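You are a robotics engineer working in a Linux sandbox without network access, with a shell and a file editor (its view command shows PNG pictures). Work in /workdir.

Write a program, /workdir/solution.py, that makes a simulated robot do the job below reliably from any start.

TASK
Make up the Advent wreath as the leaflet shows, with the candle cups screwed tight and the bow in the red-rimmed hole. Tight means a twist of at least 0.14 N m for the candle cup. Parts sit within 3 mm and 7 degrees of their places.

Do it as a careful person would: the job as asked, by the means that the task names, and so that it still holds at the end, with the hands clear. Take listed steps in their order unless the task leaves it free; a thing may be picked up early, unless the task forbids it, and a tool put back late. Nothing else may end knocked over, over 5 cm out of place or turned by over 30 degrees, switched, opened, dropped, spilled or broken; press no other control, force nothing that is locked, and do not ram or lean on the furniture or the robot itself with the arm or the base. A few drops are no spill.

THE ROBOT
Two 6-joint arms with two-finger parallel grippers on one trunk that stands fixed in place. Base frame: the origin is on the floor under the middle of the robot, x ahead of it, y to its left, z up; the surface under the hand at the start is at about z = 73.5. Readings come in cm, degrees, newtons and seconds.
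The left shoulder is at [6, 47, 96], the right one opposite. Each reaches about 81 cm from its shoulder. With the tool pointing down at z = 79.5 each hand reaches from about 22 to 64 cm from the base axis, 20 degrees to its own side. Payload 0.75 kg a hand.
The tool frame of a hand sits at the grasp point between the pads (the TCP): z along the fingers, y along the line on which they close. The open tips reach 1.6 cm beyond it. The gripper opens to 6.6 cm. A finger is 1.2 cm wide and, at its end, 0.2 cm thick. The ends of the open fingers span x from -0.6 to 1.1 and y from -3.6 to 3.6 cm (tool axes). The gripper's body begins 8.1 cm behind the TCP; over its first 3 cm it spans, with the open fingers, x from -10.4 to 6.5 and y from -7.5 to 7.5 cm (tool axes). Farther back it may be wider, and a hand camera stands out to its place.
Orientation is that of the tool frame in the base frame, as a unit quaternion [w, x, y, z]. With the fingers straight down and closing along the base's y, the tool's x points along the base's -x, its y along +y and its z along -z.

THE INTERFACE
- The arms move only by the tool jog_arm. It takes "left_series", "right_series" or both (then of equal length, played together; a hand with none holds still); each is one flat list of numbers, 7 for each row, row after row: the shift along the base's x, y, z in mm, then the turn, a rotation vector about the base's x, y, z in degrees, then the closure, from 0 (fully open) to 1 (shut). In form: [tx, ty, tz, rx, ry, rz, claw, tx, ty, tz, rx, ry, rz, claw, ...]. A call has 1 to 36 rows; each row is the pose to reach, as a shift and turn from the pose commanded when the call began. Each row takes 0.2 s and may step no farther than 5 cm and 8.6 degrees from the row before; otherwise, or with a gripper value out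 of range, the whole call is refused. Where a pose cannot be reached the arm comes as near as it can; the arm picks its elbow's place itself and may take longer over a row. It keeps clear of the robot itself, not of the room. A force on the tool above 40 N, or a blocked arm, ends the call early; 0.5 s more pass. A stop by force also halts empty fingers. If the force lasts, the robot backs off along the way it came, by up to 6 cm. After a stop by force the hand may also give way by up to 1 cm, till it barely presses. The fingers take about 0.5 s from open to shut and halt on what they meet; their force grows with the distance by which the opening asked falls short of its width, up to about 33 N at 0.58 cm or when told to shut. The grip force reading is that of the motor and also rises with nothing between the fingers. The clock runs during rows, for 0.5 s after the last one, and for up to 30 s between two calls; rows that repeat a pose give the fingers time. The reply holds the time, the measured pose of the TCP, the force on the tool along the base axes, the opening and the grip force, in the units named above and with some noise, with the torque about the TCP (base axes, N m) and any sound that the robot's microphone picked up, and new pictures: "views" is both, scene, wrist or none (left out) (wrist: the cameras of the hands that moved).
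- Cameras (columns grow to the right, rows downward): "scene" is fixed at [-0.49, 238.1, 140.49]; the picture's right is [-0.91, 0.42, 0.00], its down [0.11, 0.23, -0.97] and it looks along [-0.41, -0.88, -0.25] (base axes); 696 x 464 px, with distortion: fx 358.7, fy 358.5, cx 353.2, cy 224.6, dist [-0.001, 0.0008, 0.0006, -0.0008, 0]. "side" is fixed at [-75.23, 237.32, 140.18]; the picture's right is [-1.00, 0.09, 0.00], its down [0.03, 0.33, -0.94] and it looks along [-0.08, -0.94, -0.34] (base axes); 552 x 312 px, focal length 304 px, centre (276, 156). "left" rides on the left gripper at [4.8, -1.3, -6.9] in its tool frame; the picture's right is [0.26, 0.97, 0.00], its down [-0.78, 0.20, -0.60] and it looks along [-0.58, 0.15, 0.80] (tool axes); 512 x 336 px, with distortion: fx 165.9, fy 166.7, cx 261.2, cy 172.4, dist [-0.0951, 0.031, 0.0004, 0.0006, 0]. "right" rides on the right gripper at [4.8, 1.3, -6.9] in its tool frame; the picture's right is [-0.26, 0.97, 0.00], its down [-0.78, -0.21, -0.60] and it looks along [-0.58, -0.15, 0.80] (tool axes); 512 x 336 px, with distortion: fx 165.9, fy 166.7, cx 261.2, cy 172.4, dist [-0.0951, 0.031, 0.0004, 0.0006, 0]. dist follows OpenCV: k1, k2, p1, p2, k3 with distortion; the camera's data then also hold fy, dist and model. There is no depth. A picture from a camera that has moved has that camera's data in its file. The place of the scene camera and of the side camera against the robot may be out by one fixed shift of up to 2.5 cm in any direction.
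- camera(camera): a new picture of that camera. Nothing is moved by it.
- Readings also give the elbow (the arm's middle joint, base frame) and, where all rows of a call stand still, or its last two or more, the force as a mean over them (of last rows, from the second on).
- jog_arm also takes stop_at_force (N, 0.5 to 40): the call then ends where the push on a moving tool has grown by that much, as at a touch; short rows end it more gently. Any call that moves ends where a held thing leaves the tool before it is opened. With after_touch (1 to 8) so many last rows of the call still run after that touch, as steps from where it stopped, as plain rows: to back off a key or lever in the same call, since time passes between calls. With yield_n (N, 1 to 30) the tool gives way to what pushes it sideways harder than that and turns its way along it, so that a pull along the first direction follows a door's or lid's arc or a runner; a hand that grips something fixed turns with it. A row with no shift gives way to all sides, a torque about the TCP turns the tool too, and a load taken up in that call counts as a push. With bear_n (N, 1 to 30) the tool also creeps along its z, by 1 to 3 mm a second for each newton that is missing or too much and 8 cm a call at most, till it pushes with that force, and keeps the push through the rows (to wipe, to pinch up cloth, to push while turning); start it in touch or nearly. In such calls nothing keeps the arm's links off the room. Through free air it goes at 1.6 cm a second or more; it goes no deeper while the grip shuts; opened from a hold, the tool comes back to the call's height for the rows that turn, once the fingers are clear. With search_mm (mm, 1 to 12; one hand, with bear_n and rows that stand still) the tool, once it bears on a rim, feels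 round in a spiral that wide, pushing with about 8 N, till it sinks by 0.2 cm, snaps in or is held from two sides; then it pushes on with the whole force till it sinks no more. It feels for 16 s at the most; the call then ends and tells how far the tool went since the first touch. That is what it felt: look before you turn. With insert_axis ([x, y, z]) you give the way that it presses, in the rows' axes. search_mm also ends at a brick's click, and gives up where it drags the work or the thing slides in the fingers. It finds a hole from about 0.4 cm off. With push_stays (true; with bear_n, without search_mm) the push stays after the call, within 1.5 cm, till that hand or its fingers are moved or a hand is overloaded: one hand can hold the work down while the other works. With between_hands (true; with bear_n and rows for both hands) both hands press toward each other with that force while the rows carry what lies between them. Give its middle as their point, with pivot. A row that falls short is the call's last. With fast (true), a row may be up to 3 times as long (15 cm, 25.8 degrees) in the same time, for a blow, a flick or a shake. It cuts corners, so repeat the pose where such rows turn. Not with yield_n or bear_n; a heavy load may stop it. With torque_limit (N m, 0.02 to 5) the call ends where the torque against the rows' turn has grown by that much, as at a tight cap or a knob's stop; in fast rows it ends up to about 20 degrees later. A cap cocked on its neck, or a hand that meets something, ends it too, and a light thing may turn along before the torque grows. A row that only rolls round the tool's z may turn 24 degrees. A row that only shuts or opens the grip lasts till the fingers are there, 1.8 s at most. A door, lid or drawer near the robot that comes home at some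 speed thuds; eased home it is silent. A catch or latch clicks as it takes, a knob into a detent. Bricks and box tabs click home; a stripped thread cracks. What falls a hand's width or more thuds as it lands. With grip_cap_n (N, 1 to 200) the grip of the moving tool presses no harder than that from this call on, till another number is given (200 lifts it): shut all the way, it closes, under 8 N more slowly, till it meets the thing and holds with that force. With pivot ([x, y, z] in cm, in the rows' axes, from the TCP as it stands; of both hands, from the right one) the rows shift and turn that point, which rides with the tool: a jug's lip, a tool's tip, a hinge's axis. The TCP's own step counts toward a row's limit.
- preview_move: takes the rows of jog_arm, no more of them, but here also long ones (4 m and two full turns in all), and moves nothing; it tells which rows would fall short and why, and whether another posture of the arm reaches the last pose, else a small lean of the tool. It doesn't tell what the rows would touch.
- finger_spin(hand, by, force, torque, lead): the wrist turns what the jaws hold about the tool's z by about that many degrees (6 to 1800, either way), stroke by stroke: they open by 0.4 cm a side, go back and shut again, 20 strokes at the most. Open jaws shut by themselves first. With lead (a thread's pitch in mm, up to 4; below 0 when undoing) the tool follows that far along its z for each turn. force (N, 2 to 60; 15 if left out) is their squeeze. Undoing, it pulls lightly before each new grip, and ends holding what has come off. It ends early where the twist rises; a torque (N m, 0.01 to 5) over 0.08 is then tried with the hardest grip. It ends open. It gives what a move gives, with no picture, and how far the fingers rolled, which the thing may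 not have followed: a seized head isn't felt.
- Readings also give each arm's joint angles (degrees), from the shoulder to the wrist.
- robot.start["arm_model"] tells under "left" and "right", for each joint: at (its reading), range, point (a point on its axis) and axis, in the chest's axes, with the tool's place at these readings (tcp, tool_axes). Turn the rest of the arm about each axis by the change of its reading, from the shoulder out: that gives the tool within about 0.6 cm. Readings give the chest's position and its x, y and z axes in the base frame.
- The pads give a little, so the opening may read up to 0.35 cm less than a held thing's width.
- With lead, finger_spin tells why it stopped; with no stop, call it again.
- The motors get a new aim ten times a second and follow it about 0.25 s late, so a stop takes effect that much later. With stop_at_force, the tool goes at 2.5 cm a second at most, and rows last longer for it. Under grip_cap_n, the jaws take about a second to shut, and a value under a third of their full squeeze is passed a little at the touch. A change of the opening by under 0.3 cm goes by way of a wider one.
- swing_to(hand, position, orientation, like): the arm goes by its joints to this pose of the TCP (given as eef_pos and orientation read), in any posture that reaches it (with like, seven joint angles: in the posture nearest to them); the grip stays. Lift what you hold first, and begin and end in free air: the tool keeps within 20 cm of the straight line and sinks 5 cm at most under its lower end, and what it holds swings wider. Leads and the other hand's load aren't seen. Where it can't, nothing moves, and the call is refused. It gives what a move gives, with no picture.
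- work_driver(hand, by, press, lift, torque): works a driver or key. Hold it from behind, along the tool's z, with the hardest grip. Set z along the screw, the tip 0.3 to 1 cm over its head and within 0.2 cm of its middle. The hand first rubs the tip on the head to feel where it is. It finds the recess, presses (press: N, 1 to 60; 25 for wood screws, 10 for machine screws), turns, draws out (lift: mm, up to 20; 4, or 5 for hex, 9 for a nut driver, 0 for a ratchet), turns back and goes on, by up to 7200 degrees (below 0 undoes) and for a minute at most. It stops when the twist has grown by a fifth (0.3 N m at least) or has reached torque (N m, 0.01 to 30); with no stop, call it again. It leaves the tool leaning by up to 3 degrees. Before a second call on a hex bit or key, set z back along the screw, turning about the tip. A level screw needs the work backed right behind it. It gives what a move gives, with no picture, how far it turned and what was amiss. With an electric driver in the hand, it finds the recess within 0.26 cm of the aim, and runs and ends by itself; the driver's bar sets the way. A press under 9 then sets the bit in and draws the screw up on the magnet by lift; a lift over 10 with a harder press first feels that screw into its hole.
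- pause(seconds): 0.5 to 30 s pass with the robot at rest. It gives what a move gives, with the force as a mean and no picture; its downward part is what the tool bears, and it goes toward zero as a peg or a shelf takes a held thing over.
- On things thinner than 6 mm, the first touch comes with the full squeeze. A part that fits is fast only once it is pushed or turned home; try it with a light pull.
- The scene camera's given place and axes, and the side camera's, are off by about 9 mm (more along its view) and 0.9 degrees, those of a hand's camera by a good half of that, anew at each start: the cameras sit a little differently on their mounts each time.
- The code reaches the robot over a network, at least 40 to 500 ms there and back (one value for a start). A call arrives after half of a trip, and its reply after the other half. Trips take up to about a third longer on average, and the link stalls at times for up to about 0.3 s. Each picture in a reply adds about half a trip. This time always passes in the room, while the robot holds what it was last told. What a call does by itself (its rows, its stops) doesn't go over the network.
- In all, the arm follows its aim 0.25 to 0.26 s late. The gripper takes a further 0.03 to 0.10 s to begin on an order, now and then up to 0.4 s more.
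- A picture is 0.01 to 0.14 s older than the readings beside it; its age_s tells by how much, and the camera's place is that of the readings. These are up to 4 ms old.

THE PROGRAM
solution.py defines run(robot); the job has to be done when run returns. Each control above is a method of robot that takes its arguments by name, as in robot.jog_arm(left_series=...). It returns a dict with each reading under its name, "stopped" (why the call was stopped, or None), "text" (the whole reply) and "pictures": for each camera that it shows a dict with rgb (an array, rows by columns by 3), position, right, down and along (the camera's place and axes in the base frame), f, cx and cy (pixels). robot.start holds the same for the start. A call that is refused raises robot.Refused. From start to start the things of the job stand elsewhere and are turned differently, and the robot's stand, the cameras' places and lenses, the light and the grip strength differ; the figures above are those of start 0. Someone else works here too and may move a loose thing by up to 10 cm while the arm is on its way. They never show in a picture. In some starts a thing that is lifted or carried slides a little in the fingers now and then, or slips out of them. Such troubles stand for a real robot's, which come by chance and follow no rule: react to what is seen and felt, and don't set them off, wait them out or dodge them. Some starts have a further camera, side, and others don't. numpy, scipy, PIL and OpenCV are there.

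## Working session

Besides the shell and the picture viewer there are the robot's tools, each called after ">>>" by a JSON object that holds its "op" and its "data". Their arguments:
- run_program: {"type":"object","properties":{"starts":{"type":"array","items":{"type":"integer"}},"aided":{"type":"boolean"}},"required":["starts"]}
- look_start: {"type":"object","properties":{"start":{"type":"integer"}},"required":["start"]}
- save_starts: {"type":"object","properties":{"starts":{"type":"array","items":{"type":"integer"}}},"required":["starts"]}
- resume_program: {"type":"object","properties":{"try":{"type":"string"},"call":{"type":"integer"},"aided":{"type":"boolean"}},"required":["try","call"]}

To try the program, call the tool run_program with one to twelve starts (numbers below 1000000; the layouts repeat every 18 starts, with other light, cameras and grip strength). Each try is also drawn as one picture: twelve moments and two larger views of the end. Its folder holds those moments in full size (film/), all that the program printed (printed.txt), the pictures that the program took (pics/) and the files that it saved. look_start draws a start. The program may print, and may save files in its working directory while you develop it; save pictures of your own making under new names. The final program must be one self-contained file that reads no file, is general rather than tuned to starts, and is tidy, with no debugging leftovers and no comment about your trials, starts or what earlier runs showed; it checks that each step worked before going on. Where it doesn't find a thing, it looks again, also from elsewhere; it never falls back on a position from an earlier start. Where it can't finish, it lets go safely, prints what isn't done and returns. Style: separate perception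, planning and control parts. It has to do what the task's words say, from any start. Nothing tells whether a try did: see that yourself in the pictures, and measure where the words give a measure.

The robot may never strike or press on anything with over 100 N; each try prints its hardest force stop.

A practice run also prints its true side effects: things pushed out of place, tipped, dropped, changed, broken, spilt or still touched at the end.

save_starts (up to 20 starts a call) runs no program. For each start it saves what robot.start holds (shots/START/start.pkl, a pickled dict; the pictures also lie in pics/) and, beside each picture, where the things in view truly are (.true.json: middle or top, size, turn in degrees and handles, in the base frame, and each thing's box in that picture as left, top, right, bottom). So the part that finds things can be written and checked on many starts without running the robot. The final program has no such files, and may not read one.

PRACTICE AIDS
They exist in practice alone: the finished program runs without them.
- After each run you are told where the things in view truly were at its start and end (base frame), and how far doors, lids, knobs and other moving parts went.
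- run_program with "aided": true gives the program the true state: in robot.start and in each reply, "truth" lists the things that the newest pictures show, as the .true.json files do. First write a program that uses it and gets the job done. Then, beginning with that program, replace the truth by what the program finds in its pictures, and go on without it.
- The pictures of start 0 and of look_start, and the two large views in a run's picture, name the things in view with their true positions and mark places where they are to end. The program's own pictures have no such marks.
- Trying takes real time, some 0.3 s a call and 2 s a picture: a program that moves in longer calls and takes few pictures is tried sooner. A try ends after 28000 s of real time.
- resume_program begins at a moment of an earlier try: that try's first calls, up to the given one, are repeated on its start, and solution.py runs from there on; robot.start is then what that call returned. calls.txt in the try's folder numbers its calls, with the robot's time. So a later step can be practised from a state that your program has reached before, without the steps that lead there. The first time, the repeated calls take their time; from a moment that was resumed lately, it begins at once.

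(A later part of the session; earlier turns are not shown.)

```bash
cd /workdir; cat src/40_perception.py
```

```text
# ======================================================================
# Perception: the parts, by matching their outlines in several views
# ======================================================================

RANDOM = np.random.default_rng(0)


def ramp(x, none, full):
    return np.clip((x - none) / (full - none), 0, 1)


def chroma(rgb):
    """Redness, and green against magenta, which shadows leave unchanged."""
    r, g, b = np.moveaxis(np.log(rgb + 4), -1, 0)
    return r - g, 2 * g - r - b


def grain(rgb):
    """Texture in every direction at once, which straight edges lack."""
    grey = np.log(rgb.mean(axis=2) + 8)
    dx, dy = cv2.Sobel(grey, cv2.CV_32F, 1, 0) / 8, cv2.Sobel(grey, cv2.CV_32F, 0, 1) / 8
    xx, xy, yy = (cv2.GaussianBlur(product, (0, 0), 1.5) for product in (dx * dx, dx * dy, dy * dy))
    return np.sqrt(np.maximum((xx + yy) / 2 - np.hypot((xx - yy) / 2, xy), 0))


def material_maps(rgb, white):
    """How much each pixel looks like each material, with the board's chroma as the white balance."""
    rgb = rgb.astype(np.float32)
    smooth = cv2.GaussianBlur(rgb, (0, 0), 0.6)
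    redness, tint = (channel - np.float32(level) for channel, level in zip(chroma(smooth), white))
    blueness = -redness - tint
    warm = ramp(redness, -0.17, -0.09)
    red = ramp(redness, 0.35, 0.6) * ramp(tint, -0.3, -0.5) * ramp(blueness - redness, -0.25, -0.45)
    green = ramp(redness, -0.2, -0.32) * ramp(tint, 0.05, 0.2)
    gold = ramp(tint, 0.17, 0.33) * ramp(redness, -0.3, -0.2)
    glare = ramp(smooth[..., 1], 240, 250) * ramp(cv2.GaussianBlur(gold, (0, 0), 4), 0.1, 0.25)
    wax = ramp(tint, -0.3, -0.45) * ramp(blueness - redness, -0.55, -0.35)
    violet = ramp(cv2.GaussianBlur(wax * (blueness - redness), (0, 0), 2) / (cv2.GaussianBlur(wax, (0, 0), 2) + 1e-3),
                  0.15, 0.3)
    brown = ramp(tint, -0.55, -0.4) * ramp(tint, -0.04, -0.1) * (1 - red)
    scaly = np.clip(2.3 * ramp(grain(rgb), 0, 0.11) + 2.8 * np.minimum(redness, 0.2) - 5.9 * tint - 1.17, 0, 1)
    sheen = ramp(tint, -0.15, -0.3) * ramp(cv2.GaussianBlur(wax, (0, 0), 3), 0.1, 0.25)
    maps = {"red": red, "gold": np.maximum(gold, glare), "wax": np.maximum(wax, sheen),
            "purple": wax * violet, "pink": wax * (1 - violet),
            "cone": scaly * ramp(redness, -0.1, -0.03) * ramp(redness, 0.57, 0.47) * ramp(tint, -0.42, -0.2),
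            "wood": warm * ramp(tint, -0.02, 0.07) * ramp(tint, 0.5, 0.35),
            "rack": brown * ramp(blueness, 0.3, 0.2) * ramp(redness, -0.08, -0.02),
            "grey": ramp(blueness, 0.1, 0.17) * ramp(redness, -0.03, -0.09) * (1 - green),
            "green": green, "bare": 1 - green}
    return np.array([maps[material] for material in MATERIALS], np.float32)


def sample(image, pixels):
    """An image's values at any array of pixels; zero outside it."""
    flat = np.clip(pixels, -9, 30000).astype(np.float32).reshape(-1, 2)
    padded = np.resize(flat, (len(flat) // 1000 + 1, min(len(flat), 1000), 2))
    values = cv2.remap(image, padded, None, cv2.INTER_LINEAR).reshape(-1, *image.shape[2:])
    return values[:len(flat)].reshape(pixels.shape[:-1] + image.shape[2:])


def board_chroma(views, centre):
    """The colour of the board inside the wreath, as a camera shows it."""
    points = centre + np.vstack([radius * heading(np.arange(0, 360, 30)) for radius in (1.5, 3.5, 5.5)])
    colours = np.vstack([sample(view.rgb, view.project(points)) for view in views]).astype(np.float32)
    return np.median(chroma(colours[(colours[:, 0] > 100) & (colours[:, 0] < 250)]), axis=1)


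def covered(view, hulls):
    """The same view with the convex hulls of some sets of points struck from what it can see."""
    mask = np.ones((view.height, view.width), np.uint8)
    for points in hulls:
        points = points[(points - view.place) @ view.axes[:, 2] > 0.5]
        if len(points) > 2:
            pixels = np.clip(view.project(points), -3000, 3000).astype(np.int32)
            cv2.fillConvexPoly(mask, cv2.convexHull(pixels), 0)
    view = copy.copy(view)
    view.clear = view.clear * cv2.erode(mask, np.ones((3, 3), np.uint8), borderValue=0)
    return view


def finger_hulls(place, axes, gap, signs=(1, -1)):
    return [place + finger_corners(gap, sign) @ axes.T for sign in signs]


def prepared(view, white):
    """The view with its material maps, and a mask of what its own fingers leave clear."""
    view.maps = np.uint8(255 * material_maps(view.rgb, white))
    view.clear = np.ones((view.height, view.width), np.uint8)
    return covered(view, finger_hulls(*view.tool, view.gap))


def outline_in(view, shape, centres, axes):
    """Outline pixels of many poses of a shape, their outward step per cm, their pieces and their lengths."""
    sight = view.place - centres
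    facing = unit(sight - np.sum(sight * axes, axis=1)[:, None] * axes + 1e-5)
    frames = np.stack([facing, np.cross(axes, facing), axes], axis=1).astype(np.float32)
    sections = []
    for station in shape.stations:
        slant = np.minimum(angle_between(sight - station * axes, axes), 179.9)
        sections.append(shape.outlines[(slant / 180 * Shape.SLANTS).astype(int)])
        sections[-1][..., 7] *= sections[-1][..., 2] * station >= 0
    rows = np.concatenate(sections, axis=1)
    points = centres[:, None].astype(np.float32) + rows[..., :3] @ frames
    pixels = view.project(points)
    outward = 10 * (view.project(points + 0.1 * rows[..., 3:6] @ frames) - pixels)
    return pixels, outward, rows[..., 6].astype(int), rows[..., 7], rows[..., 2] + shape.middle


def evidence(view, shape, centres, axes, reach, stem=1.5):
    """For each outline point: how well the picture supports it (about -1 to 1), and its weight.
    The end that goes into a hole counts stem times as much."""
    pixels, outward, pieces, lengths, heights = outline_in(view, shape, centres, axes)
    thin = np.array([profile[:, 1].max() < 0.6 for profile in shape.profiles])[pieces]
    pixel = unit(outward)
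    step = np.where(thin[..., None], min(reach, 0.15), reach) * outward + 0.5 * pixel
    sheet = view.maps.reshape(-1, view.width)
    layer = np.stack([np.zeros_like(pieces), view.height * np.array(shape.materials)[pieces]], axis=-1)
    inner, outer = (sample(sheet, pixels + layer + sign * step) / np.float32(255) for sign in (-1, 1))
    across = sample(view.rgb, pixels + 0.9 * pixel).astype(np.float32), sample(view.rgb, pixels - 0.9 * pixel)
    contrast = norm(across[0] - across[1]) / (norm(across[0] + across[1]) + 40)
    edge = contrast / (contrast + 0.06)
    support = 0.6 * (inner - outer) + 0.5 * (inner - 0.8) + 1.2 * (edge - 0.45)
    seen = sample(view.clear, pixels - step) * sample(view.clear, pixels + step)
    return support, lengths * seen * np.where(heights < shape.shank, stem, 1)


def match(shape, views, centres, axes, reach, stem=1.5):
    """Total support of many poses of a shape, in cm of outline."""
    axes = np.broadcast_to(axes, centres.shape)
    return sum(np.sum(np.multiply(*evidence(view, shape, centres, axes, reach, stem)), axis=1) for view in views)


def quality(part, views, stem=1.5):
    """Mean support along the outline that the views show; less if they show little of it."""
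    found = [evidence(view, part.shape, part.centre[None], part.axis[None], 0.2, stem) for view in views]
    whole = part.shape.outlines[..., 7].sum(axis=1).mean()
    return sum(np.sum(support * weights) for support, weights in found) / (
        sum(np.sum(weights) for _, weights in found) + 0.2 * whole)


def breed(score, guesses, shake, rounds=14, brood=160):
    """Improve guesses by mixing the best; score(guesses, reach) looks ever closer. Returns the best and its score."""
    for left in np.linspace(1, 0, rounds):
        scores = score(guesses, 0.06 + 0.24 * left)
        best = guesses[np.argsort(-scores)[:int(10 + 22 * left)]]
        a, b, c = best[RANDOM.integers(len(best), size=(3, brood))]
        noise = RANDOM.normal(size=a.shape) * (0.012 + 0.13 * left ** 2) * shake
        guesses = np.vstack([best, a + RANDOM.uniform(0, 0.8, (brood, 1)) * (b - c) + noise])
    return best[norm(best - best[0]) < 0.3].mean(axis=0), scores.max()


def fit(kind, views, centres, axes, prior, upright=False, stem=1.5):
    """The pose of a part that the views and a prior support most, starting from guesses. Returns it and its score."""
    shape = SHAPES[kind]
    lever = max(shape.middle - 1, 2.0)

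    def score(poses, reach):
        places, pointers = poses[:, :3], unit(poses[:, 3:])
        slack = (norm(poses[:, 3:]) - lever) ** 2
        return match(shape, views, places, pointers, reach, stem) + prior(places, pointers) - slack

    guesses = np.hstack([centres, lever * np.broadcast_to(UP if upright else axes, centres.shape)])
    best, total = breed(score, guesses, np.repeat([1, 0 if upright else 1.5], 3))
    part = Part(kind, best[:3], best[3:])
    part.quality = quality(part, views, min(stem, 1.5))
    return part, total


def scatter(spread, count=500):
    return RANDOM.normal(size=(count, 3)) * spread


def among(view, kind, near, rivals):
    """A view of a part near a point, less the rivals that hide it or that it can't be told from."""
    material = SHAPES[kind].materials[-1]
    return covered(view, [hull for rival in rivals for hull in rival.hull(0.1) if norm(rival.centre - near) < 20 and (
        rival.shape.materials[-1] == material or norm(rival.centre - view.place) < norm(near - view.place))])


def fit_resting(kind, views, near, world, rivals):
    """A part near a given point and among some rivals, which lies anyhow or stands upright, maybe in a hole."""
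    shape = SHAPES[kind]
    views = [among(view, kind, near, rivals) for view in views]
    rivals = [rival for rival in rivals if norm(rival.centre - near) < 10]
    steep = (0.95, 0.99) if kind in PICKS else (0.7, 0.87)
    highest = world.RIM + 1.2 if world.on_wreath(near) else 0
    plain = world.plain_board(near)

    def prior(centres, axes):
        lowest, upright = centres[:, 2] - shape.depth(axes) - world.board, axes[:, 2] > 0.999
        floating = np.where(upright, 5 * len(views) * np.clip(lowest - highest - 0.6, 0, 0.8),
                            1.5 * np.clip(lowest - highest - 0.7, 0, 2))
        unstable = ramp(axes[:, 2], *steep) + (kind == "cup") * ramp(np.abs(axes[:, 2] - 0.15), 0.35, 0.25)
        toppling = 2 * len(views) * unstable * ~upright
        crowding = sum(np.maximum(0.8 * shape.width - rival.distance(centres), 0) for rival in rivals)
        ungrounded = 12 * np.maximum(-1.3 - lowest, 0) + 3 * plain * ~upright * ramp(np.abs(lowest), 0.2, 0.7)
        inverted = (axes[:, 2] < -0.7) * (40 if kind in CANDLES else 3)
        return (-ungrounded - floating - toppling - inverted - 8 * crowding
                - 3 * np.maximum(norm(centres - near) - 0.6 * shape.middle, 0))

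    starts = np.repeat([near, np.r_[near[:2], world.board + shape.middle]], 250, axis=0)
    best, most = fit(kind, views, starts + scatter(0.7), UP, prior, upright=True, stem=0)
    most += (1.5 if kind == "cup" else 0.3 * shape.middle) * len(views)
    centre, spread = near, 0.7
    for _ in range(3):
        part, support = fit(kind, views, centre + scatter(spread, 700), unit(scatter(1, 700)), prior)
        if support > most:
            best, most = part, support
        centre, spread = best.centre, 0.08 if kind in BAUBLES else 0.3
    return best


def fit_seated(seat, views, rivals):
    """An upright part at about its seat."""
    views = [among(view, seat.kind, seat.centre, rivals) for view in views]
    return fit(seat.kind, views, seat.centre + scatter(0.4), UP,
               lambda centres, axes: -2 * norm(centres - seat.centre) ** 2, upright=True, stem=0)[0]


def fit_held(expected, views, tool, spread):
    """A part in the fingers, within about a spread (cm) of where it is expected. The flat pads set a cup or a candle
    straight between them, and a cup seldom shifts along its axis or leans."""
    place, axes = tool
    own = frame(expected.axis, axes[:, 1])

    def prior(centres, pointers):
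        grasp = centres + np.sum((place - centres) * pointers, axis=1)[:, None] * pointers
        aside, shift = (grasp - place) @ axes[:, 1], centres - expected.centre
        straight = (aside / 0.14) ** 2 + (pointers @ axes[:, 1] / 0.03) ** 2
        if expected.kind == "cup":
            return -(straight + (shift @ own[:, 0] / spread) ** 2
                     + np.log1p((shift @ own[:, 2] / 0.12) ** 2) / 2 + np.log1p((pointers @ own[:, 0] / 0.03) ** 2) / 2)
        return -((straight if expected.kind in CANDLES else (aside / 0.5) ** 2) + (norm(shift) / (2 * spread)) ** 2
                 + (norm(pointers - expected.axis) * 1.5 / spread) ** 2)

    guesses = expected.centre + scatter(spread / 2, 800), unit(expected.axis + scatter(spread / 3, 800))
    return fit(expected.kind, views, *guesses, prior, stem=3.0)[0]


def offset_of(part, view, within):
    """The shift across the line of sight that lays a known part on its picture, and how well it then fits."""
    across, stem = np.array(basis(unit(part.centre - view.place))), 1.5 * (part.tilt > 1)

    def score(shifts, reach):
        support = match(part.shape, [view], part.centre + shifts @ across, part.axis, reach, stem)
        return support - (norm(shifts) / within) ** 2

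    steps = np.arange(-within, within + 0.01, 0.1)
    shift = breed(score, np.array(list(itertools.product(steps, steps))), 0.5, rounds=8, brood=80)[0] @ across
    return shift, quality(part.moved(shift, np.eye(3)), [view], stem)


def consensus(views, points, materials):
    """How much the views agree that points are of each material, and how many views' worth see them."""
    total, weight = 0, 0
    for view in views:
        pixels, offset = view.project(points), view.place - points
        share = sample(view.clear, pixels) * ramp(norm(offset), 50, 28) * ramp(offset[..., 2] / norm(offset), 0.3, 0.7)
        total = total + share * [sample(view.maps[MATERIALS.index(name)], pixels) / 255 for name in materials]
        weight = weight + share
    return total / (weight + 0.1), weight


def best_views(views, point, count=4):
    """The nearest views that show all round a point, from different sides."""
    ring = point + np.vstack([2.2 * heading(np.arange(0, 360, 45)), [UP, -UP]])
    costs = np.array([norm(view.place - point) + 60 * (1 - sample(view.clear, view.project(ring)).mean())
                      for view in views])
    sights = unit([view.place - point for view in views])
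    chosen = []
    while len(chosen) < count and costs.min() < (50 if len(chosen) < 2 else 42):
        chosen.append(costs.argmin())
        costs += 10 * ramp(angle_between(sights, sights[chosen[-1]]), 25, 5)
        costs[chosen[-1]] = np.inf
    return [views[index] for index in chosen]


LOOKS = {"red": ("red", "bow"), "gold": ("gold", "cup"), "cone": ("cone",), "purple": ("purple",), "pink": ("pink",)}


def without(views, parts, margin=0.25):
    return [covered(view, [hull for part in parts for hull in part.hull(margin)]) for view in views]


def sightings_of(views, world, kinds, area):
    """Kinds and points at which the views agree on a part's material, within an area (low and high corner)."""
    looks = {material: [kind for kind in alike if kind in kinds] for material, alike in LOOKS.items()}
    levels = world.board + np.array([0.7, 1.9, 3.3, 4.7, 7.0, 10.0])
    grid = np.stack(np.meshgrid(*(np.arange(low, high, 0.5) for low, high in np.transpose(area)), levels,
                                indexing="ij"), axis=-1)
    votes, weight = consensus(views, grid, list(looks))
    open_air = (world.fixed_distance(grid.reshape(-1, 3)).reshape(weight.shape) > 0.3) * ramp(weight, 0.5, 1.2)
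    for (material, alike), vote in zip(looks.items(), votes):
        vote = ndimage.gaussian_filter(vote * open_air, (1.3, 1.3, 0))
        vote[..., -2] = 1.2 * vote[..., -3:].mean(axis=-1) * (material in CANDLES)
        vote[..., -1] = 0
        peaks = (vote == ndimage.maximum_filter(vote, (5, 5, 11))) & (vote > 0.25)
        points = grid[peaks][np.argsort(-vote[peaks])][:5 + 2 * sum(kinds[kind] for kind in alike)]
        yield from itertools.product(alike, points)


def detect(views, world, wanted, area):
    """Loose parts within an area that the world doesn't know yet; wanted counts how many of each kind there may be."""

    def fitted(kind, point, rivals):
        near = best_views(views, point, 6 if kind in CANDLES else 5)
        part = fit_resting(kind, near, point, world, rivals) if len(near) > 1 else Part(kind, point, UP, 0)
        if kind in CANDLES and part.quality > 0:
            part.quality *= kind == CANDLES[consensus(near, part.spheres()[0], CANDLES)[0].sum(axis=1).argmax()]
        return part

    parts = []
    for least in (0.5, 0.4, 0.33):
        known = world.parts() + parts
        lacking = wanted - collections.Counter(part.kind for part in parts)
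        if not lacking:
            break
        found = [fitted(kind, point, known) for kind, point in sightings_of(without(views, known), world, lacking, area)
                 if all(part.distance(point) > 0.3 for part in known)]
        for part in sorted(found, key=lambda part: -part.quality):
            apart = all(max(rival.distance(part.centre), part.distance(rival.centre)) > 0.5 for rival in known + parts)
            if part.quality > least and apart and sum(rival.kind == part.kind for rival in parts) < wanted[part.kind]:
                parts.append(part)
    for index, part in enumerate(parts):
        parts[index] = fitted(part.kind, part.centre, world.parts() + parts[:index] + parts[index + 1:])
    return [part for part in parts if part.quality > 0.3]


def recheck(views, world, parts):
    """Bring some loose parts up to date where the views show them well, and drop those that are gone."""
    for part in parts:
        near = best_views(views, part.centre, 5)
        if len(near) > 1:
            found = fit_resting(part.kind, near, part.centre, world, world.parts(part))
            trace("    recheck", part.kind, found.centre - part.centre, round(part.quality, 2), round(found.quality, 2))  # dev
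            if found.quality > max(0.45, 0.8 * part.quality):
                world.loose[world.loose.index(part)] = found
            elif found.quality < 0.2:
                world.loose.remove(part)


def showing(view, points, places=None, axes=None):
    """How well a view shows some points or, with tool poses, how well like views from there would."""
    if places is None:
        places, axes = view.tool[0][None], view.tool[1][None]
    turns = axes @ view.tool[1].T
    moved = view.tool[0] + (points - places[:, None]) @ turns
    sights = (view.place - moved) @ np.swapaxes(turns, 1, 2)
    clear = sample(cv2.erode(view.clear, np.ones((19, 19), np.uint8), borderValue=0), view.project(moved))
    return clear * ramp(norm(sights), 42, 28) * ramp(unit(sights)[..., 2], 0.5, 0.7), unit(sights)


def novelty(sights, earlier):
    """How much views along some sights add to earlier ones, given as what they showed and their sights."""
    fresh = 1.0
    for shown, theirs in earlier:
        fresh = fresh * (1 - 0.8 * shown * ramp(np.sum(sights * theirs, axis=-1), 0.87, 0.985))
    return fresh


def hints(views, world, points):
    """How much some points' surroundings look as if a part lay there that the world doesn't know."""
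    level = world.level(1.6)[::2, ::2]
    (*colours, cone), _ = consensus(without(views, world.parts(), 0.5), level, ["red", "gold", "purple", "pink", "cone"])
    vote = np.maximum(sum(colours), 0.8 * cone) * (world.fixed_distance(level.reshape(-1, 3)) > -3).reshape(cone.shape)
    vote = ndimage.maximum_filter(ndimage.gaussian_filter(np.float32(vote), 1.5), 9)
    return ramp(sample(vote, (points[:, 1::-1] - world.area[0, ::-1]) / (2 * world.CELL)), 0.2, 0.4)


def fit_wreath(views, world, slide, twist):
    """The shift and turn of the wreath, within given bounds, that lay its marks and parts on the views."""
    groups = collections.defaultdict(list)
    for index in range(len(SITES)):
        groups[world.topmost(index).kind].append(world.topmost(index).centre - world.centre)

    def score(guesses, reach):
        total = -np.sum((guesses / [slide, slide, RING * twist * RAD]) ** 2, axis=1)
        for kind, offsets in groups.items():
            centres = world.centre + apply(about_z(guesses[:, 2, None] / RING / RAD), offsets) + guesses[:, None] * [1, 1, 0]
            support = match(SHAPES[kind], views, centres.reshape(-1, 3), UP, reach, 0) / SHAPES[kind].width
            total += support.reshape(len(guesses), -1).sum(axis=1)
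        return total

    guesses = RANDOM.uniform(-1, 1, (700, 3)) * [slide, slide, RING * twist * RAD]
    x, y, arc = breed(score, guesses, 1.0, rounds=8, brood=60)[0]
    return np.array([x, y, 0]), arc / RING / RAD


def ring_centre(views, world):
    """Where the green ring lies, however far it was moved."""
    (green,), weight = consensus(views, world.level(2.0), ["green"])
    radius = np.hypot(*np.mgrid[-70:71, -70:71]) * world.CELL
    band = np.float32(np.abs(radius - RING) < 2.7) - 0.7 * np.float32(np.abs(np.abs(radius - RING) - 4.2) < 1)
    fit = cv2.filter2D(np.float32(green), -1, band, borderType=cv2.BORDER_CONSTANT)
    return np.r_[world.cells[np.unravel_index(fit.argmax(), fit.shape)], world.centre[2]]
```

```bash
cd /workdir; cat src/50_planning.py
```

```text
# ======================================================================
# Planning: grips, viewpoints and routes
# ======================================================================

OPEN = 6.6
# For each kind: heights to grip at, leans of the hand that show the camera its foot (the best first), the grip's
# force, the tilt at which it rests on the board, and how far it goes into its place.
Handling = collections.namedtuple("Handling", "heights leans squeeze rest depth")
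PICK_LEANS = (45, 52, 38, 60, 67)
CANDLE_LEANS = (45, 35, 25, 55, 65)
HANDLING = {
    "cup": Handling((2.05, 2.25, 2.45), (0, 10, -10, 18, -18, 26, -26), 40, 0, 0.75),
    "bow": Handling((3.1,), PICK_LEANS, 40, 48, 2.2),
    "cone": Handling((3.55,), PICK_LEANS, 40, 93, 2.2),
    "gold": Handling((4.22,), PICK_LEANS, 20, 71, 2.2),
    "red": Handling((4.22,), PICK_LEANS, 20, 71, 2.2),
    "purple": Handling((5.5, 7, 8.5, 10), CANDLE_LEANS, 20, 0, 2.2),
    "pink": Handling((5.5, 7, 8.5, 10), CANDLE_LEANS, 20, 0, 2.2),
}
CAMERA = np.array([4.8, 0.0, -6.9])
CUP_PAD = np.array([0.12, 0.0, 1.0])
SWING_GAP = 4.8
STAND_OFF = 4.5
Move = collections.namedtuple("Move", "cost side part grip pose goal")


def width_of(kind):
    shape = SHAPES[kind]
    return 2 * float(shape.radius(HANDLING[kind].heights[0] - shape.middle))


def opening(kind):
    return min(round(width_of(kind) + 1.1, 1), OPEN)


def way_out(axes):
    """The direction in which open fingers leave what lies between them."""
    return unit(UP - axes[..., 1] * axes[..., 2, 1, None] - axes[..., 2])


def lookout(kind, axes):
    """Where a part's foot waits, counted from its mouth, so that its own hand's camera sees that."""
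    return 1.4 * UP - 2.0 * unit(axes[..., 0] * [1, 1, 0]) * (kind == "cup")


@functools.cache
def grips_for(kind, seating):
    """Ways to hold a part, as its pose in the tool frame, and a cost for each."""
    shape, handling = SHAPES[kind], HANDLING[kind]
    points, radii = hand_spheres(round(width_of(kind) + 0.7, 1))
    grips, costs = [], []
    leans = handling.leans if seating else range(-120, 121, 15)
    pads = [CUP_PAD] if kind == "cup" else [(0.15, 0, back) for back in (0, 0.45, 0.9)]
    skews = (0,) if seating else (0, 25, -25, 45, -45) if kind in BAUBLES else (0, 15, -15) if kind in PICKS else (0,)
    for lean, aside, height, pad in itertools.product(leans, skews, handling.heights, pads):
        axis = about_y(lean) @ about(0, aside) @ -UP
        grip = Part(kind, pad + (shape.middle - height) * axis, axis)
        sight = grip.foot - 2 * axis - CAMERA
        if np.all(grip.distance(points) > radii - 0.1) and (not seating or sight[0] < 0.08 * sight[2]):
            grips.append(grip)
            costs.append(1.5 * (pad[2] - pads[0][2]) ** 2 + (height - handling.heights[0]) / (1 if kind == "cup" else 6)
                         + seating * abs(lean - leans[0]) / (10 if kind == "cup" else 40)
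                         + abs(aside) / (40 if kind in BAUBLES else 8))
    return grips, np.array(costs)


class Planner:
    """Chooses hand poses that the arms reach in a good posture and clear of everything."""

    SPINS = np.arange(0, 360, 15)

    def __init__(self, arms, world):
        self.arms, self.world = arms, world
        self.leeway = 0.15
        self.alone = False
        self.shunned = []

    def body(self, side, q, gap, held=None):
        """Spheres round an arm, its hand and what that holds, for many postures."""
        places, axes, joints, _ = self.arms.kinematics[side].chain(q)
        centres, radii = hand_spheres(round(gap, 1))
        if held is not None:
            centres, radii = (np.concatenate(pair) for pair in zip((centres, radii), held.spheres()))
        shares = np.linspace(0.2, 1, 5)[:, None]
        links = [joints[:, None, i] + shares * (joints[:, None, i + 1] - joints[:, None, i]) for i in (1, 2)]
        points = np.concatenate([places[:, None] + centres @ np.swapaxes(axes, 1, 2), *links], axis=1)
        return points, np.r_[radii, [5.0] * 5, [4.0] * 5]

    def arm_distance(self, side, points):
        """From an arm as it stands."""
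        (theirs,), radii = self.body(side, self.arms.joints(side)[None], self.arms.gap(side), self.arms.held[side])
        distance = np.full(len(points), 50.0)
        near = np.all((points > theirs.min(axis=0) - 12) & (points < theirs.max(axis=0) + 12), axis=1)
        if near.any():
            distance[near] = (cdist(points[near], theirs) - radii).min(axis=1)
        return distance

    def clearance(self, side, q, gap, held=None, without=(), give=0.0):
        points, radii = self.body(side, q, gap, held)
        flat = points.reshape(-1, 3)
        distance = self.world.distance(flat, without, give)
        if not self.alone:
            distance = np.minimum(distance, self.arm_distance(other(side), flat) - 1.0)
        return (distance.reshape(len(q), -1) - radii).min(axis=1)

    def posture(self, side, q, margin=9.0):
        """A cost that keeps the arm from its limits and from a straight elbow or wrist."""
        cost = (1.5 * ramp(q[..., 2], 50, 24) + ramp(q[..., 2], 135, 160) + 1.5 * ramp(q[..., 4], 40, 18)
                + np.abs(q[..., 3]) / 120 + ramp(np.abs(q[..., 5]), 140, 175))
        allowed = (q[..., 2] > 24) & (q[..., 2] < 160) & (q[..., 4] > 18)
        return np.where(allowed & self.arms.kinematics[side].allows(q, margin), cost, np.inf)

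    def joints(self, side, places, axes):
        return self.arms.kinematics[side].solutions(places, axes)[0]

    def work_cost(self, side, places, axes, gap, without):
        """Cost of many poses for taking or leaving a part, with the ways in and out."""
        back = way_out(axes)
        stations = [self.joints(side, places + shift, axes) for shift in (0, 1.5 * back, STAND_OFF * back, 2.5 * UP, 5 * UP)]
        postures = np.array([self.posture(side, q) for q in stations])
        cost = np.where((axes[:, 2, 2] < -0.2) & np.isfinite(postures).all(axis=0), postures[0], np.inf)
        for place, turned in self.shunned:
            cost += 3 * ramp(norm(places - place), 7, 4) * ramp(np.sum(axes * turned, axis=(1, 2)), 2.3, 2.9)
        room = np.full(len(cost), 0.8)
        for q in stations:
            live = np.flatnonzero(np.isfinite(cost) & (room > -self.leeway))
            if len(live):
                room[live] = np.minimum(room[live], self.clearance(side, q[live], gap, None, without, 0.25))
        return np.where(room > -self.leeway, cost + 4 * (0.8 - room) ** 2, np.inf)

    def best_poses(self, side, part, grips, without=(), watch=None, like=None):
        """For each grip, the cost, place and axes of the best hand pose round a part; the camera may have to see a
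        point, and the axes to stay like given ones."""
        own = frame(np.array([grip.axis for grip in grips]), [0.0, 1.0, 0.0])
        spins = self.SPINS if like is None else self.SPINS / 2 - 90
        start = frame(part.axis, None if like is None else like[:, 1])
        axes = ((start @ about_z(spins)) @ np.swapaxes(own, 1, 2)[:, None]).reshape(-1, 3, 3)
        places = part.centre - apply(axes, np.repeat([grip.centre for grip in grips], len(spins), axis=0))
        cost = self.work_cost(side, places, axes, opening(part.kind), without)
        if like is not None:
            cost += np.tile(np.abs(spins) / 20 + 0.5 * (spins != 0), len(grips))
        elif watch is not None and part.kind == "cup":
            free = np.isfinite(cost).reshape(len(grips), -1)
            sweep = sum(np.cumprod([np.roll(free, way * step, axis=1) for step in (1, 2, 3)], axis=0).sum(axis=0)
                        for way in (1, -1))
            cost += 5 * ramp(sweep.ravel(), 6, 2)
        live = np.flatnonzero(np.isfinite(cost))
        if watch is not None and len(live):
            raised = places[live] + (HANDLING[part.kind].depth + 0.5) * UP
            elbows = self.joints(side, places[live], axes[live])[:, 2]
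            waiting = self.posture(side, self.joints(side, raised + lookout(part.kind, axes[live]), axes[live]), 6)
            cost[live] += (6 * ramp(self.sight_room(raised + axes[live] @ CAMERA, watch), 0.6, 0.0)
                           + 6 * ramp(elbows, 44, 30) + np.where(np.isfinite(waiting), 0, np.inf))
        best = np.argmin(cost.reshape(len(grips), -1), axis=1) + len(spins) * np.arange(len(grips))
        return cost[best], places[best], axes[best]

    def sight_room(self, cameras, target, arm=None, without=()):
        """How far the lines from cameras to a target stay from everything."""
        steps = np.linspace(2.2, norm(cameras - target), 12).T
        points = (target + steps[..., None] * unit(cameras - target)[:, None]).reshape(-1, 3)
        room = self.world.distance(points, without)
        if arm is not None:
            room = np.minimum(room, self.arm_distance(arm, points))
        return room.reshape(len(cameras), -1).min(axis=1)

    def seating(self, side, site, grips, like=None):
        """Best poses in which a hand leaves a part at its site."""
        kind = grips[0].kind
        seat = self.world.seat(site, kind)
        mouth = seat.foot + HANDLING[kind].depth * UP
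        return self.best_poses(side, seat.moved(0.6 * (kind in PICKS) * UP, np.eye(3)), grips, (), mouth, like)

    def sweep(self, side, cup, pivot, axes):
        """Between which turns about a cup's axis a hand best works, with its pads on a pivot."""
        spins = np.arange(-180, 181, 5)
        turned = about_z(spins) @ axes
        q = self.joints(side, pivot - turned @ CUP_PAD, turned)
        cost = np.minimum(self.posture(side, q), self.posture(side, q, 4) + 2)
        cost[:-1][np.abs(np.diff(q, axis=0)).max(axis=1) > 25] = np.inf
        live = np.flatnonzero(np.isfinite(cost))
        cost[live[self.clearance(side, q[live], SWING_GAP, None, (cup,)) < 0]] = np.inf
        cost[spins == 0] = min(cost[spins == 0], 2)
        runs, _ = ndimage.label(np.isfinite(cost))
        usable = np.flatnonzero(runs == runs[spins == 0])
        count = min(len(usable), 27)
        first = np.argmin(np.convolve(cost[usable] + np.abs(spins[usable]) / 200, np.ones(count), "valid"))
        return spins[usable[first]], spins[usable[first + count - 1]]

    def carry(self, side, part, grips, costs, goal=None):
        """The best move that takes a part with one of some grips, each with its further cost."""
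        usable = np.flatnonzero(np.isfinite(costs))
        if not len(usable):
            return Move(np.inf, side, part, None, None, goal)
        cost, places, axes = self.best_poses(side, part, [grips[index] for index in usable], (part,))
        best = np.argmin(cost + costs[usable])
        return Move(cost[best] + costs[usable[best]], side, part, grips[usable[best]], (places[best], axes[best]), goal)

    def rests(self, part):
        """Poses on the board, in or beside the wreath, in which a part may be put down for a new grip."""
        tilt = HANDLING[part.kind].rest
        spots = [(0, 0), (-3, 0), (0, 3.5), (0, -3.5), (3, 0), (-13, 15), (-13, -15), (-3, 21), (-3, -21)]
        for spot, azimuth in itertools.product(spots, range(0, 360, 45) if tilt else [0]):
            axis = heading(azimuth) * np.sin(tilt * RAD) + UP * np.cos(tilt * RAD)
            rest = Part(part.kind, [*(self.world.centre[:2] + spot), self.world.board + part.shape.depth(axis)], axis)
            points, radii = rest.spheres()
            points[:, 2] = self.world.board + 2.4
            if np.all(self.world.distance(points, (part,)) > np.minimum(radii + 1.0, 2.3)):
                yield rest

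    def next_move(self, site, parts):
        """The best move of one of some parts to a site or, if none gets there, to where it can be gripped anew."""
        grips, costs = grips_for(parts[0].kind, True)
        at_site = {side: costs + self.seating(side, site, grips)[0] for side in SIDES}

        def direct(part):
            return min((self.carry(side, part, grips, at_site[side]) for side in SIDES), key=lambda move: move.cost)

        best = min(map(direct, parts), key=lambda move: move.cost)
        if best.cost < (3.5 if parts[0].kind == "cup" else 8):
            return best
        any_grips, any_costs = grips_for(parts[0].kind, False)
        takes = [(side, part, *self.best_poses(side, part, any_grips, (part,))) for side in SIDES for part in parts]
        takes = sorted(takes, key=lambda take: np.min(take[2] + any_costs))[:3]
        onward = [(direct(rest).cost + norm(rest.centre - self.world.centre) / 15, rest) for rest in self.rests(parts[0])]
        for further, rest in sorted(onward, key=lambda pair: pair[0]):
            for side, part, cost, places, axes in takes:
                usable = np.flatnonzero(further + 2.5 + cost + any_costs < best.cost)
                if len(usable):
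                    total = further + 2.5 + (cost + any_costs)[usable] + self.best_poses(
                        side, rest, [any_grips[index] for index in usable], (part,))[0]
                    index = usable[np.argmin(total)]
                    if total.min() < best.cost:
                        best = Move(total.min(), side, part, any_grips[index], (places[index], axes[index]), rest)
        return best if np.isfinite(best.cost) else None

    def regrip(self, cup):
        """The best move that grips a cup where it stands on its stud."""
        grips, costs = grips_for("cup", True)
        moves = []
        for side in SIDES:
            cost, places, axes = self.best_poses(side, cup, grips, (cup,), cup.centre + 3 * UP)
            best = np.argmin(cost + costs)
            moves.append(Move((cost + costs)[best], side, cup, grips[best], (places[best], axes[best]), None))
        best = min(moves, key=lambda move: move.cost)
        return best if np.isfinite(best.cost) else None

    def somewhere(self, side):
        """The handiest rest for what a hand holds, even one in which it won't stay."""
        held = self.arms.held[side].moved(*self.arms.pose(side))
        rests = list(self.rests(held))
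        rests += [Part(held.kind, np.r_[rest.centre[:2], self.world.board + held.shape.depth(held.axis)], held.axis)
                  for rest in rests[::8]]
        costs = [self.best_poses(side, rest.moved(0.8 * UP, np.eye(3)), [self.arms.held[side]])[0][0]
                 + norm(rest.centre - self.world.centre) / 15 + abs(rest.tilt - HANDLING[held.kind].rest) / 10
                 for rest in rests]
        return rests[np.argmin(costs)] if rests else None

    def outlooks(self, side, targets, sights, distances):
        """Postures, at random, whose camera sees targets from given directions clear of the fingers, with costs."""
        count = len(sights)
        rays = unit(np.c_[-np.tan(RANDOM.uniform(6, 18, count) * RAD), RANDOM.uniform(-0.3, 0.3, count), np.ones(count)])
        axes = frame(-sights, scatter(1, count)) @ np.swapaxes(frame(rays), 1, 2)
        cameras = targets + sights * distances[:, None]
        q = self.joints(side, cameras - axes @ self.arms.calibration.mount(side)[0], axes)
        cost = self.posture(side, q) + np.abs(q - self.arms.joints(side)).max(axis=1) / 150
        live = np.flatnonzero(np.isfinite(cost))
        if len(live):
            room = self.clearance(side, q[live], self.arms.coming_gap(side))
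            cost[live] = np.where(room > 0.8, cost[live] + ramp(room, 2, 0.8), np.inf)
        return q, cameras, axes, np.nan_to_num(cost, nan=np.inf, posinf=np.inf)

    def vantage(self, side, target, distance, dislike, without=()):
        """The route to where a hand sees a target; dislike gives a cost to each direction from the target."""
        sights = unit(scatter(1, 20000))
        sights = sights[sights[:, 2] > 0.25]
        sights = sights[RANDOM.choice(np.argsort(dislike(sights))[:len(sights) // 2], 7000)]
        distances = distance * RANDOM.uniform(1, 1.7, len(sights))
        q, cameras, _, cost = self.outlooks(side, target, sights, distances)
        cost = 0.5 * cost + dislike(sights) + 4 * (distances / distance - 1)
        live = np.argsort(cost)[:600]
        cost = cost[live] + 8 * ramp(self.sight_room(cameras[live], target, other(side), without), 0.7, 0.0)
        for _ in range(6):
            best = q[live[np.argmin(cost)]]
            route = self.try_route(side, best) if np.isfinite(cost.min()) else None
            if route is not None:
                return route
            cost[norm(q[live] - best) < 40] = np.inf
        return None

    def survey_pose(self, side, like, points, need, earlier):
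        """The posture whose view, like a given one, adds most to earlier ones of what needs seeing; and how much."""
        count = 3000
        targets = points[RANDOM.choice(len(points), count, p=need / need.sum())] + scatter([6, 6, 0], count)
        sights = unit(UP + scatter([0.45, 0.45, 0], count))
        q, cameras, axes, cost = self.outlooks(side, targets, sights, RANDOM.uniform(20, 30, count))
        live = np.argsort(cost)[:900]
        shown, sights = showing(like, points, cameras[live] - axes[live] @ CAMERA, axes[live])
        gain = np.nan_to_num(np.minimum(shown * novelty(sights, earlier), need).sum(axis=1) / (1 + 0.1 * cost[live]))
        return q[live[gain.argmax()]], gain.max()

    def escape(self, side):
        """A short shift that takes a hand away from whatever it is near; what it holds goes straight up."""
        (place, axes), held = self.arms.pose(side), self.arms.held[side]
        ways = [way_out(axes), UP, -axes[:, 2], unit(self.arms.kinematics[side].shoulder - place + 30 * UP)]

        def room(way):
            q = self.joints(side, place + np.outer([1.5, 3, STAND_OFF], way), axes)
            return -np.inf if np.isnan(q).any() else np.minimum(self.clearance(side, q, self.arms.gap(side), held), 0.5).sum()

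        return STAND_OFF * (UP if held is not None and np.isfinite(room(UP)) else max(ways, key=room))

    def route(self, side, goal):
        """Postures between which an arm moves straight in its joints to reach a goal untouched; None if there are none."""
        routes = (self.try_route(side, goal, room) for room in (1.5, 1.5, 1.0, 0.7, 0.5))
        return next((route for route in routes if route is not None), None)

    def try_route(self, side, goal, room=1.5):
        """A route over some postures drawn at random, which leaves so much room except near its ends."""
        arm, gap, held = self.arms.kinematics[side], self.arms.coming_gap(side), self.arms.held[side]
        ends = np.array([self.arms.joints(side), goal])
        places, axes = arm.forward(ends)
        shifts = [length * way for way in (UP, -axes[..., 2], unit(arm.shoulder - places + 30 * UP)) for length in (4, 8, 14)]
        lifted = np.vstack([self.joints(side, places + shift, axes) for shift in shifts])
        shares = RANDOM.uniform(0, 1, (60, 1))
        between = ends[0] + shares * (ends[1] - ends[0]) + RANDOM.normal(size=(60, 6)) * [12, 12, 15, 10, 15, 10] - [0, 12, 0, 0, 0, 0]
        nodes = np.vstack([lifted, between])
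        nodes = np.vstack([ends, nodes[np.isfinite(self.posture(side, nodes))]])
        rooms = self.clearance(side, nodes, gap, held)

        def free(a, b):
            path = np.linspace(nodes[a], nodes[b], 3 + int(np.abs(nodes[a] - nodes[b]) @ [1, 1, 0.8, 0.3, 0.4, 0.2] / 1.2))
            from_ends = norm(arm.forward(path)[0][:, None] - places)
            return np.all(self.clearance(side, path, gap, held) > np.minimum(
                room, (rooms[:2] - 0.25 + 0.25 * from_ends).min(axis=1)))

        lengths = 15 + norm((nodes[:, None] - nodes) * [1, 1, 1, 0.4, 0.5, 0.3])
        cramped = 2 + np.flatnonzero(rooms[2:] < room - 0.5)
        lengths[cramped] = lengths[:, cramped] = 0
        checked = set()
        for _ in range(400):
            distance, towards = dijkstra(lengths, indices=1, return_predecessors=True)
            if not np.isfinite(distance[0]):
                break
            way = [0]
            while way[-1] != 1:
                way.append(towards[way[-1]])
            for a, b in zip(way, way[1:]):
                if (a, b) not in checked and not free(a, b):
                    lengths[a, b] = lengths[b, a] = 0
                    break
                checked.add((a, b))
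            else:
                return nodes[way[1:]]
        return None
```

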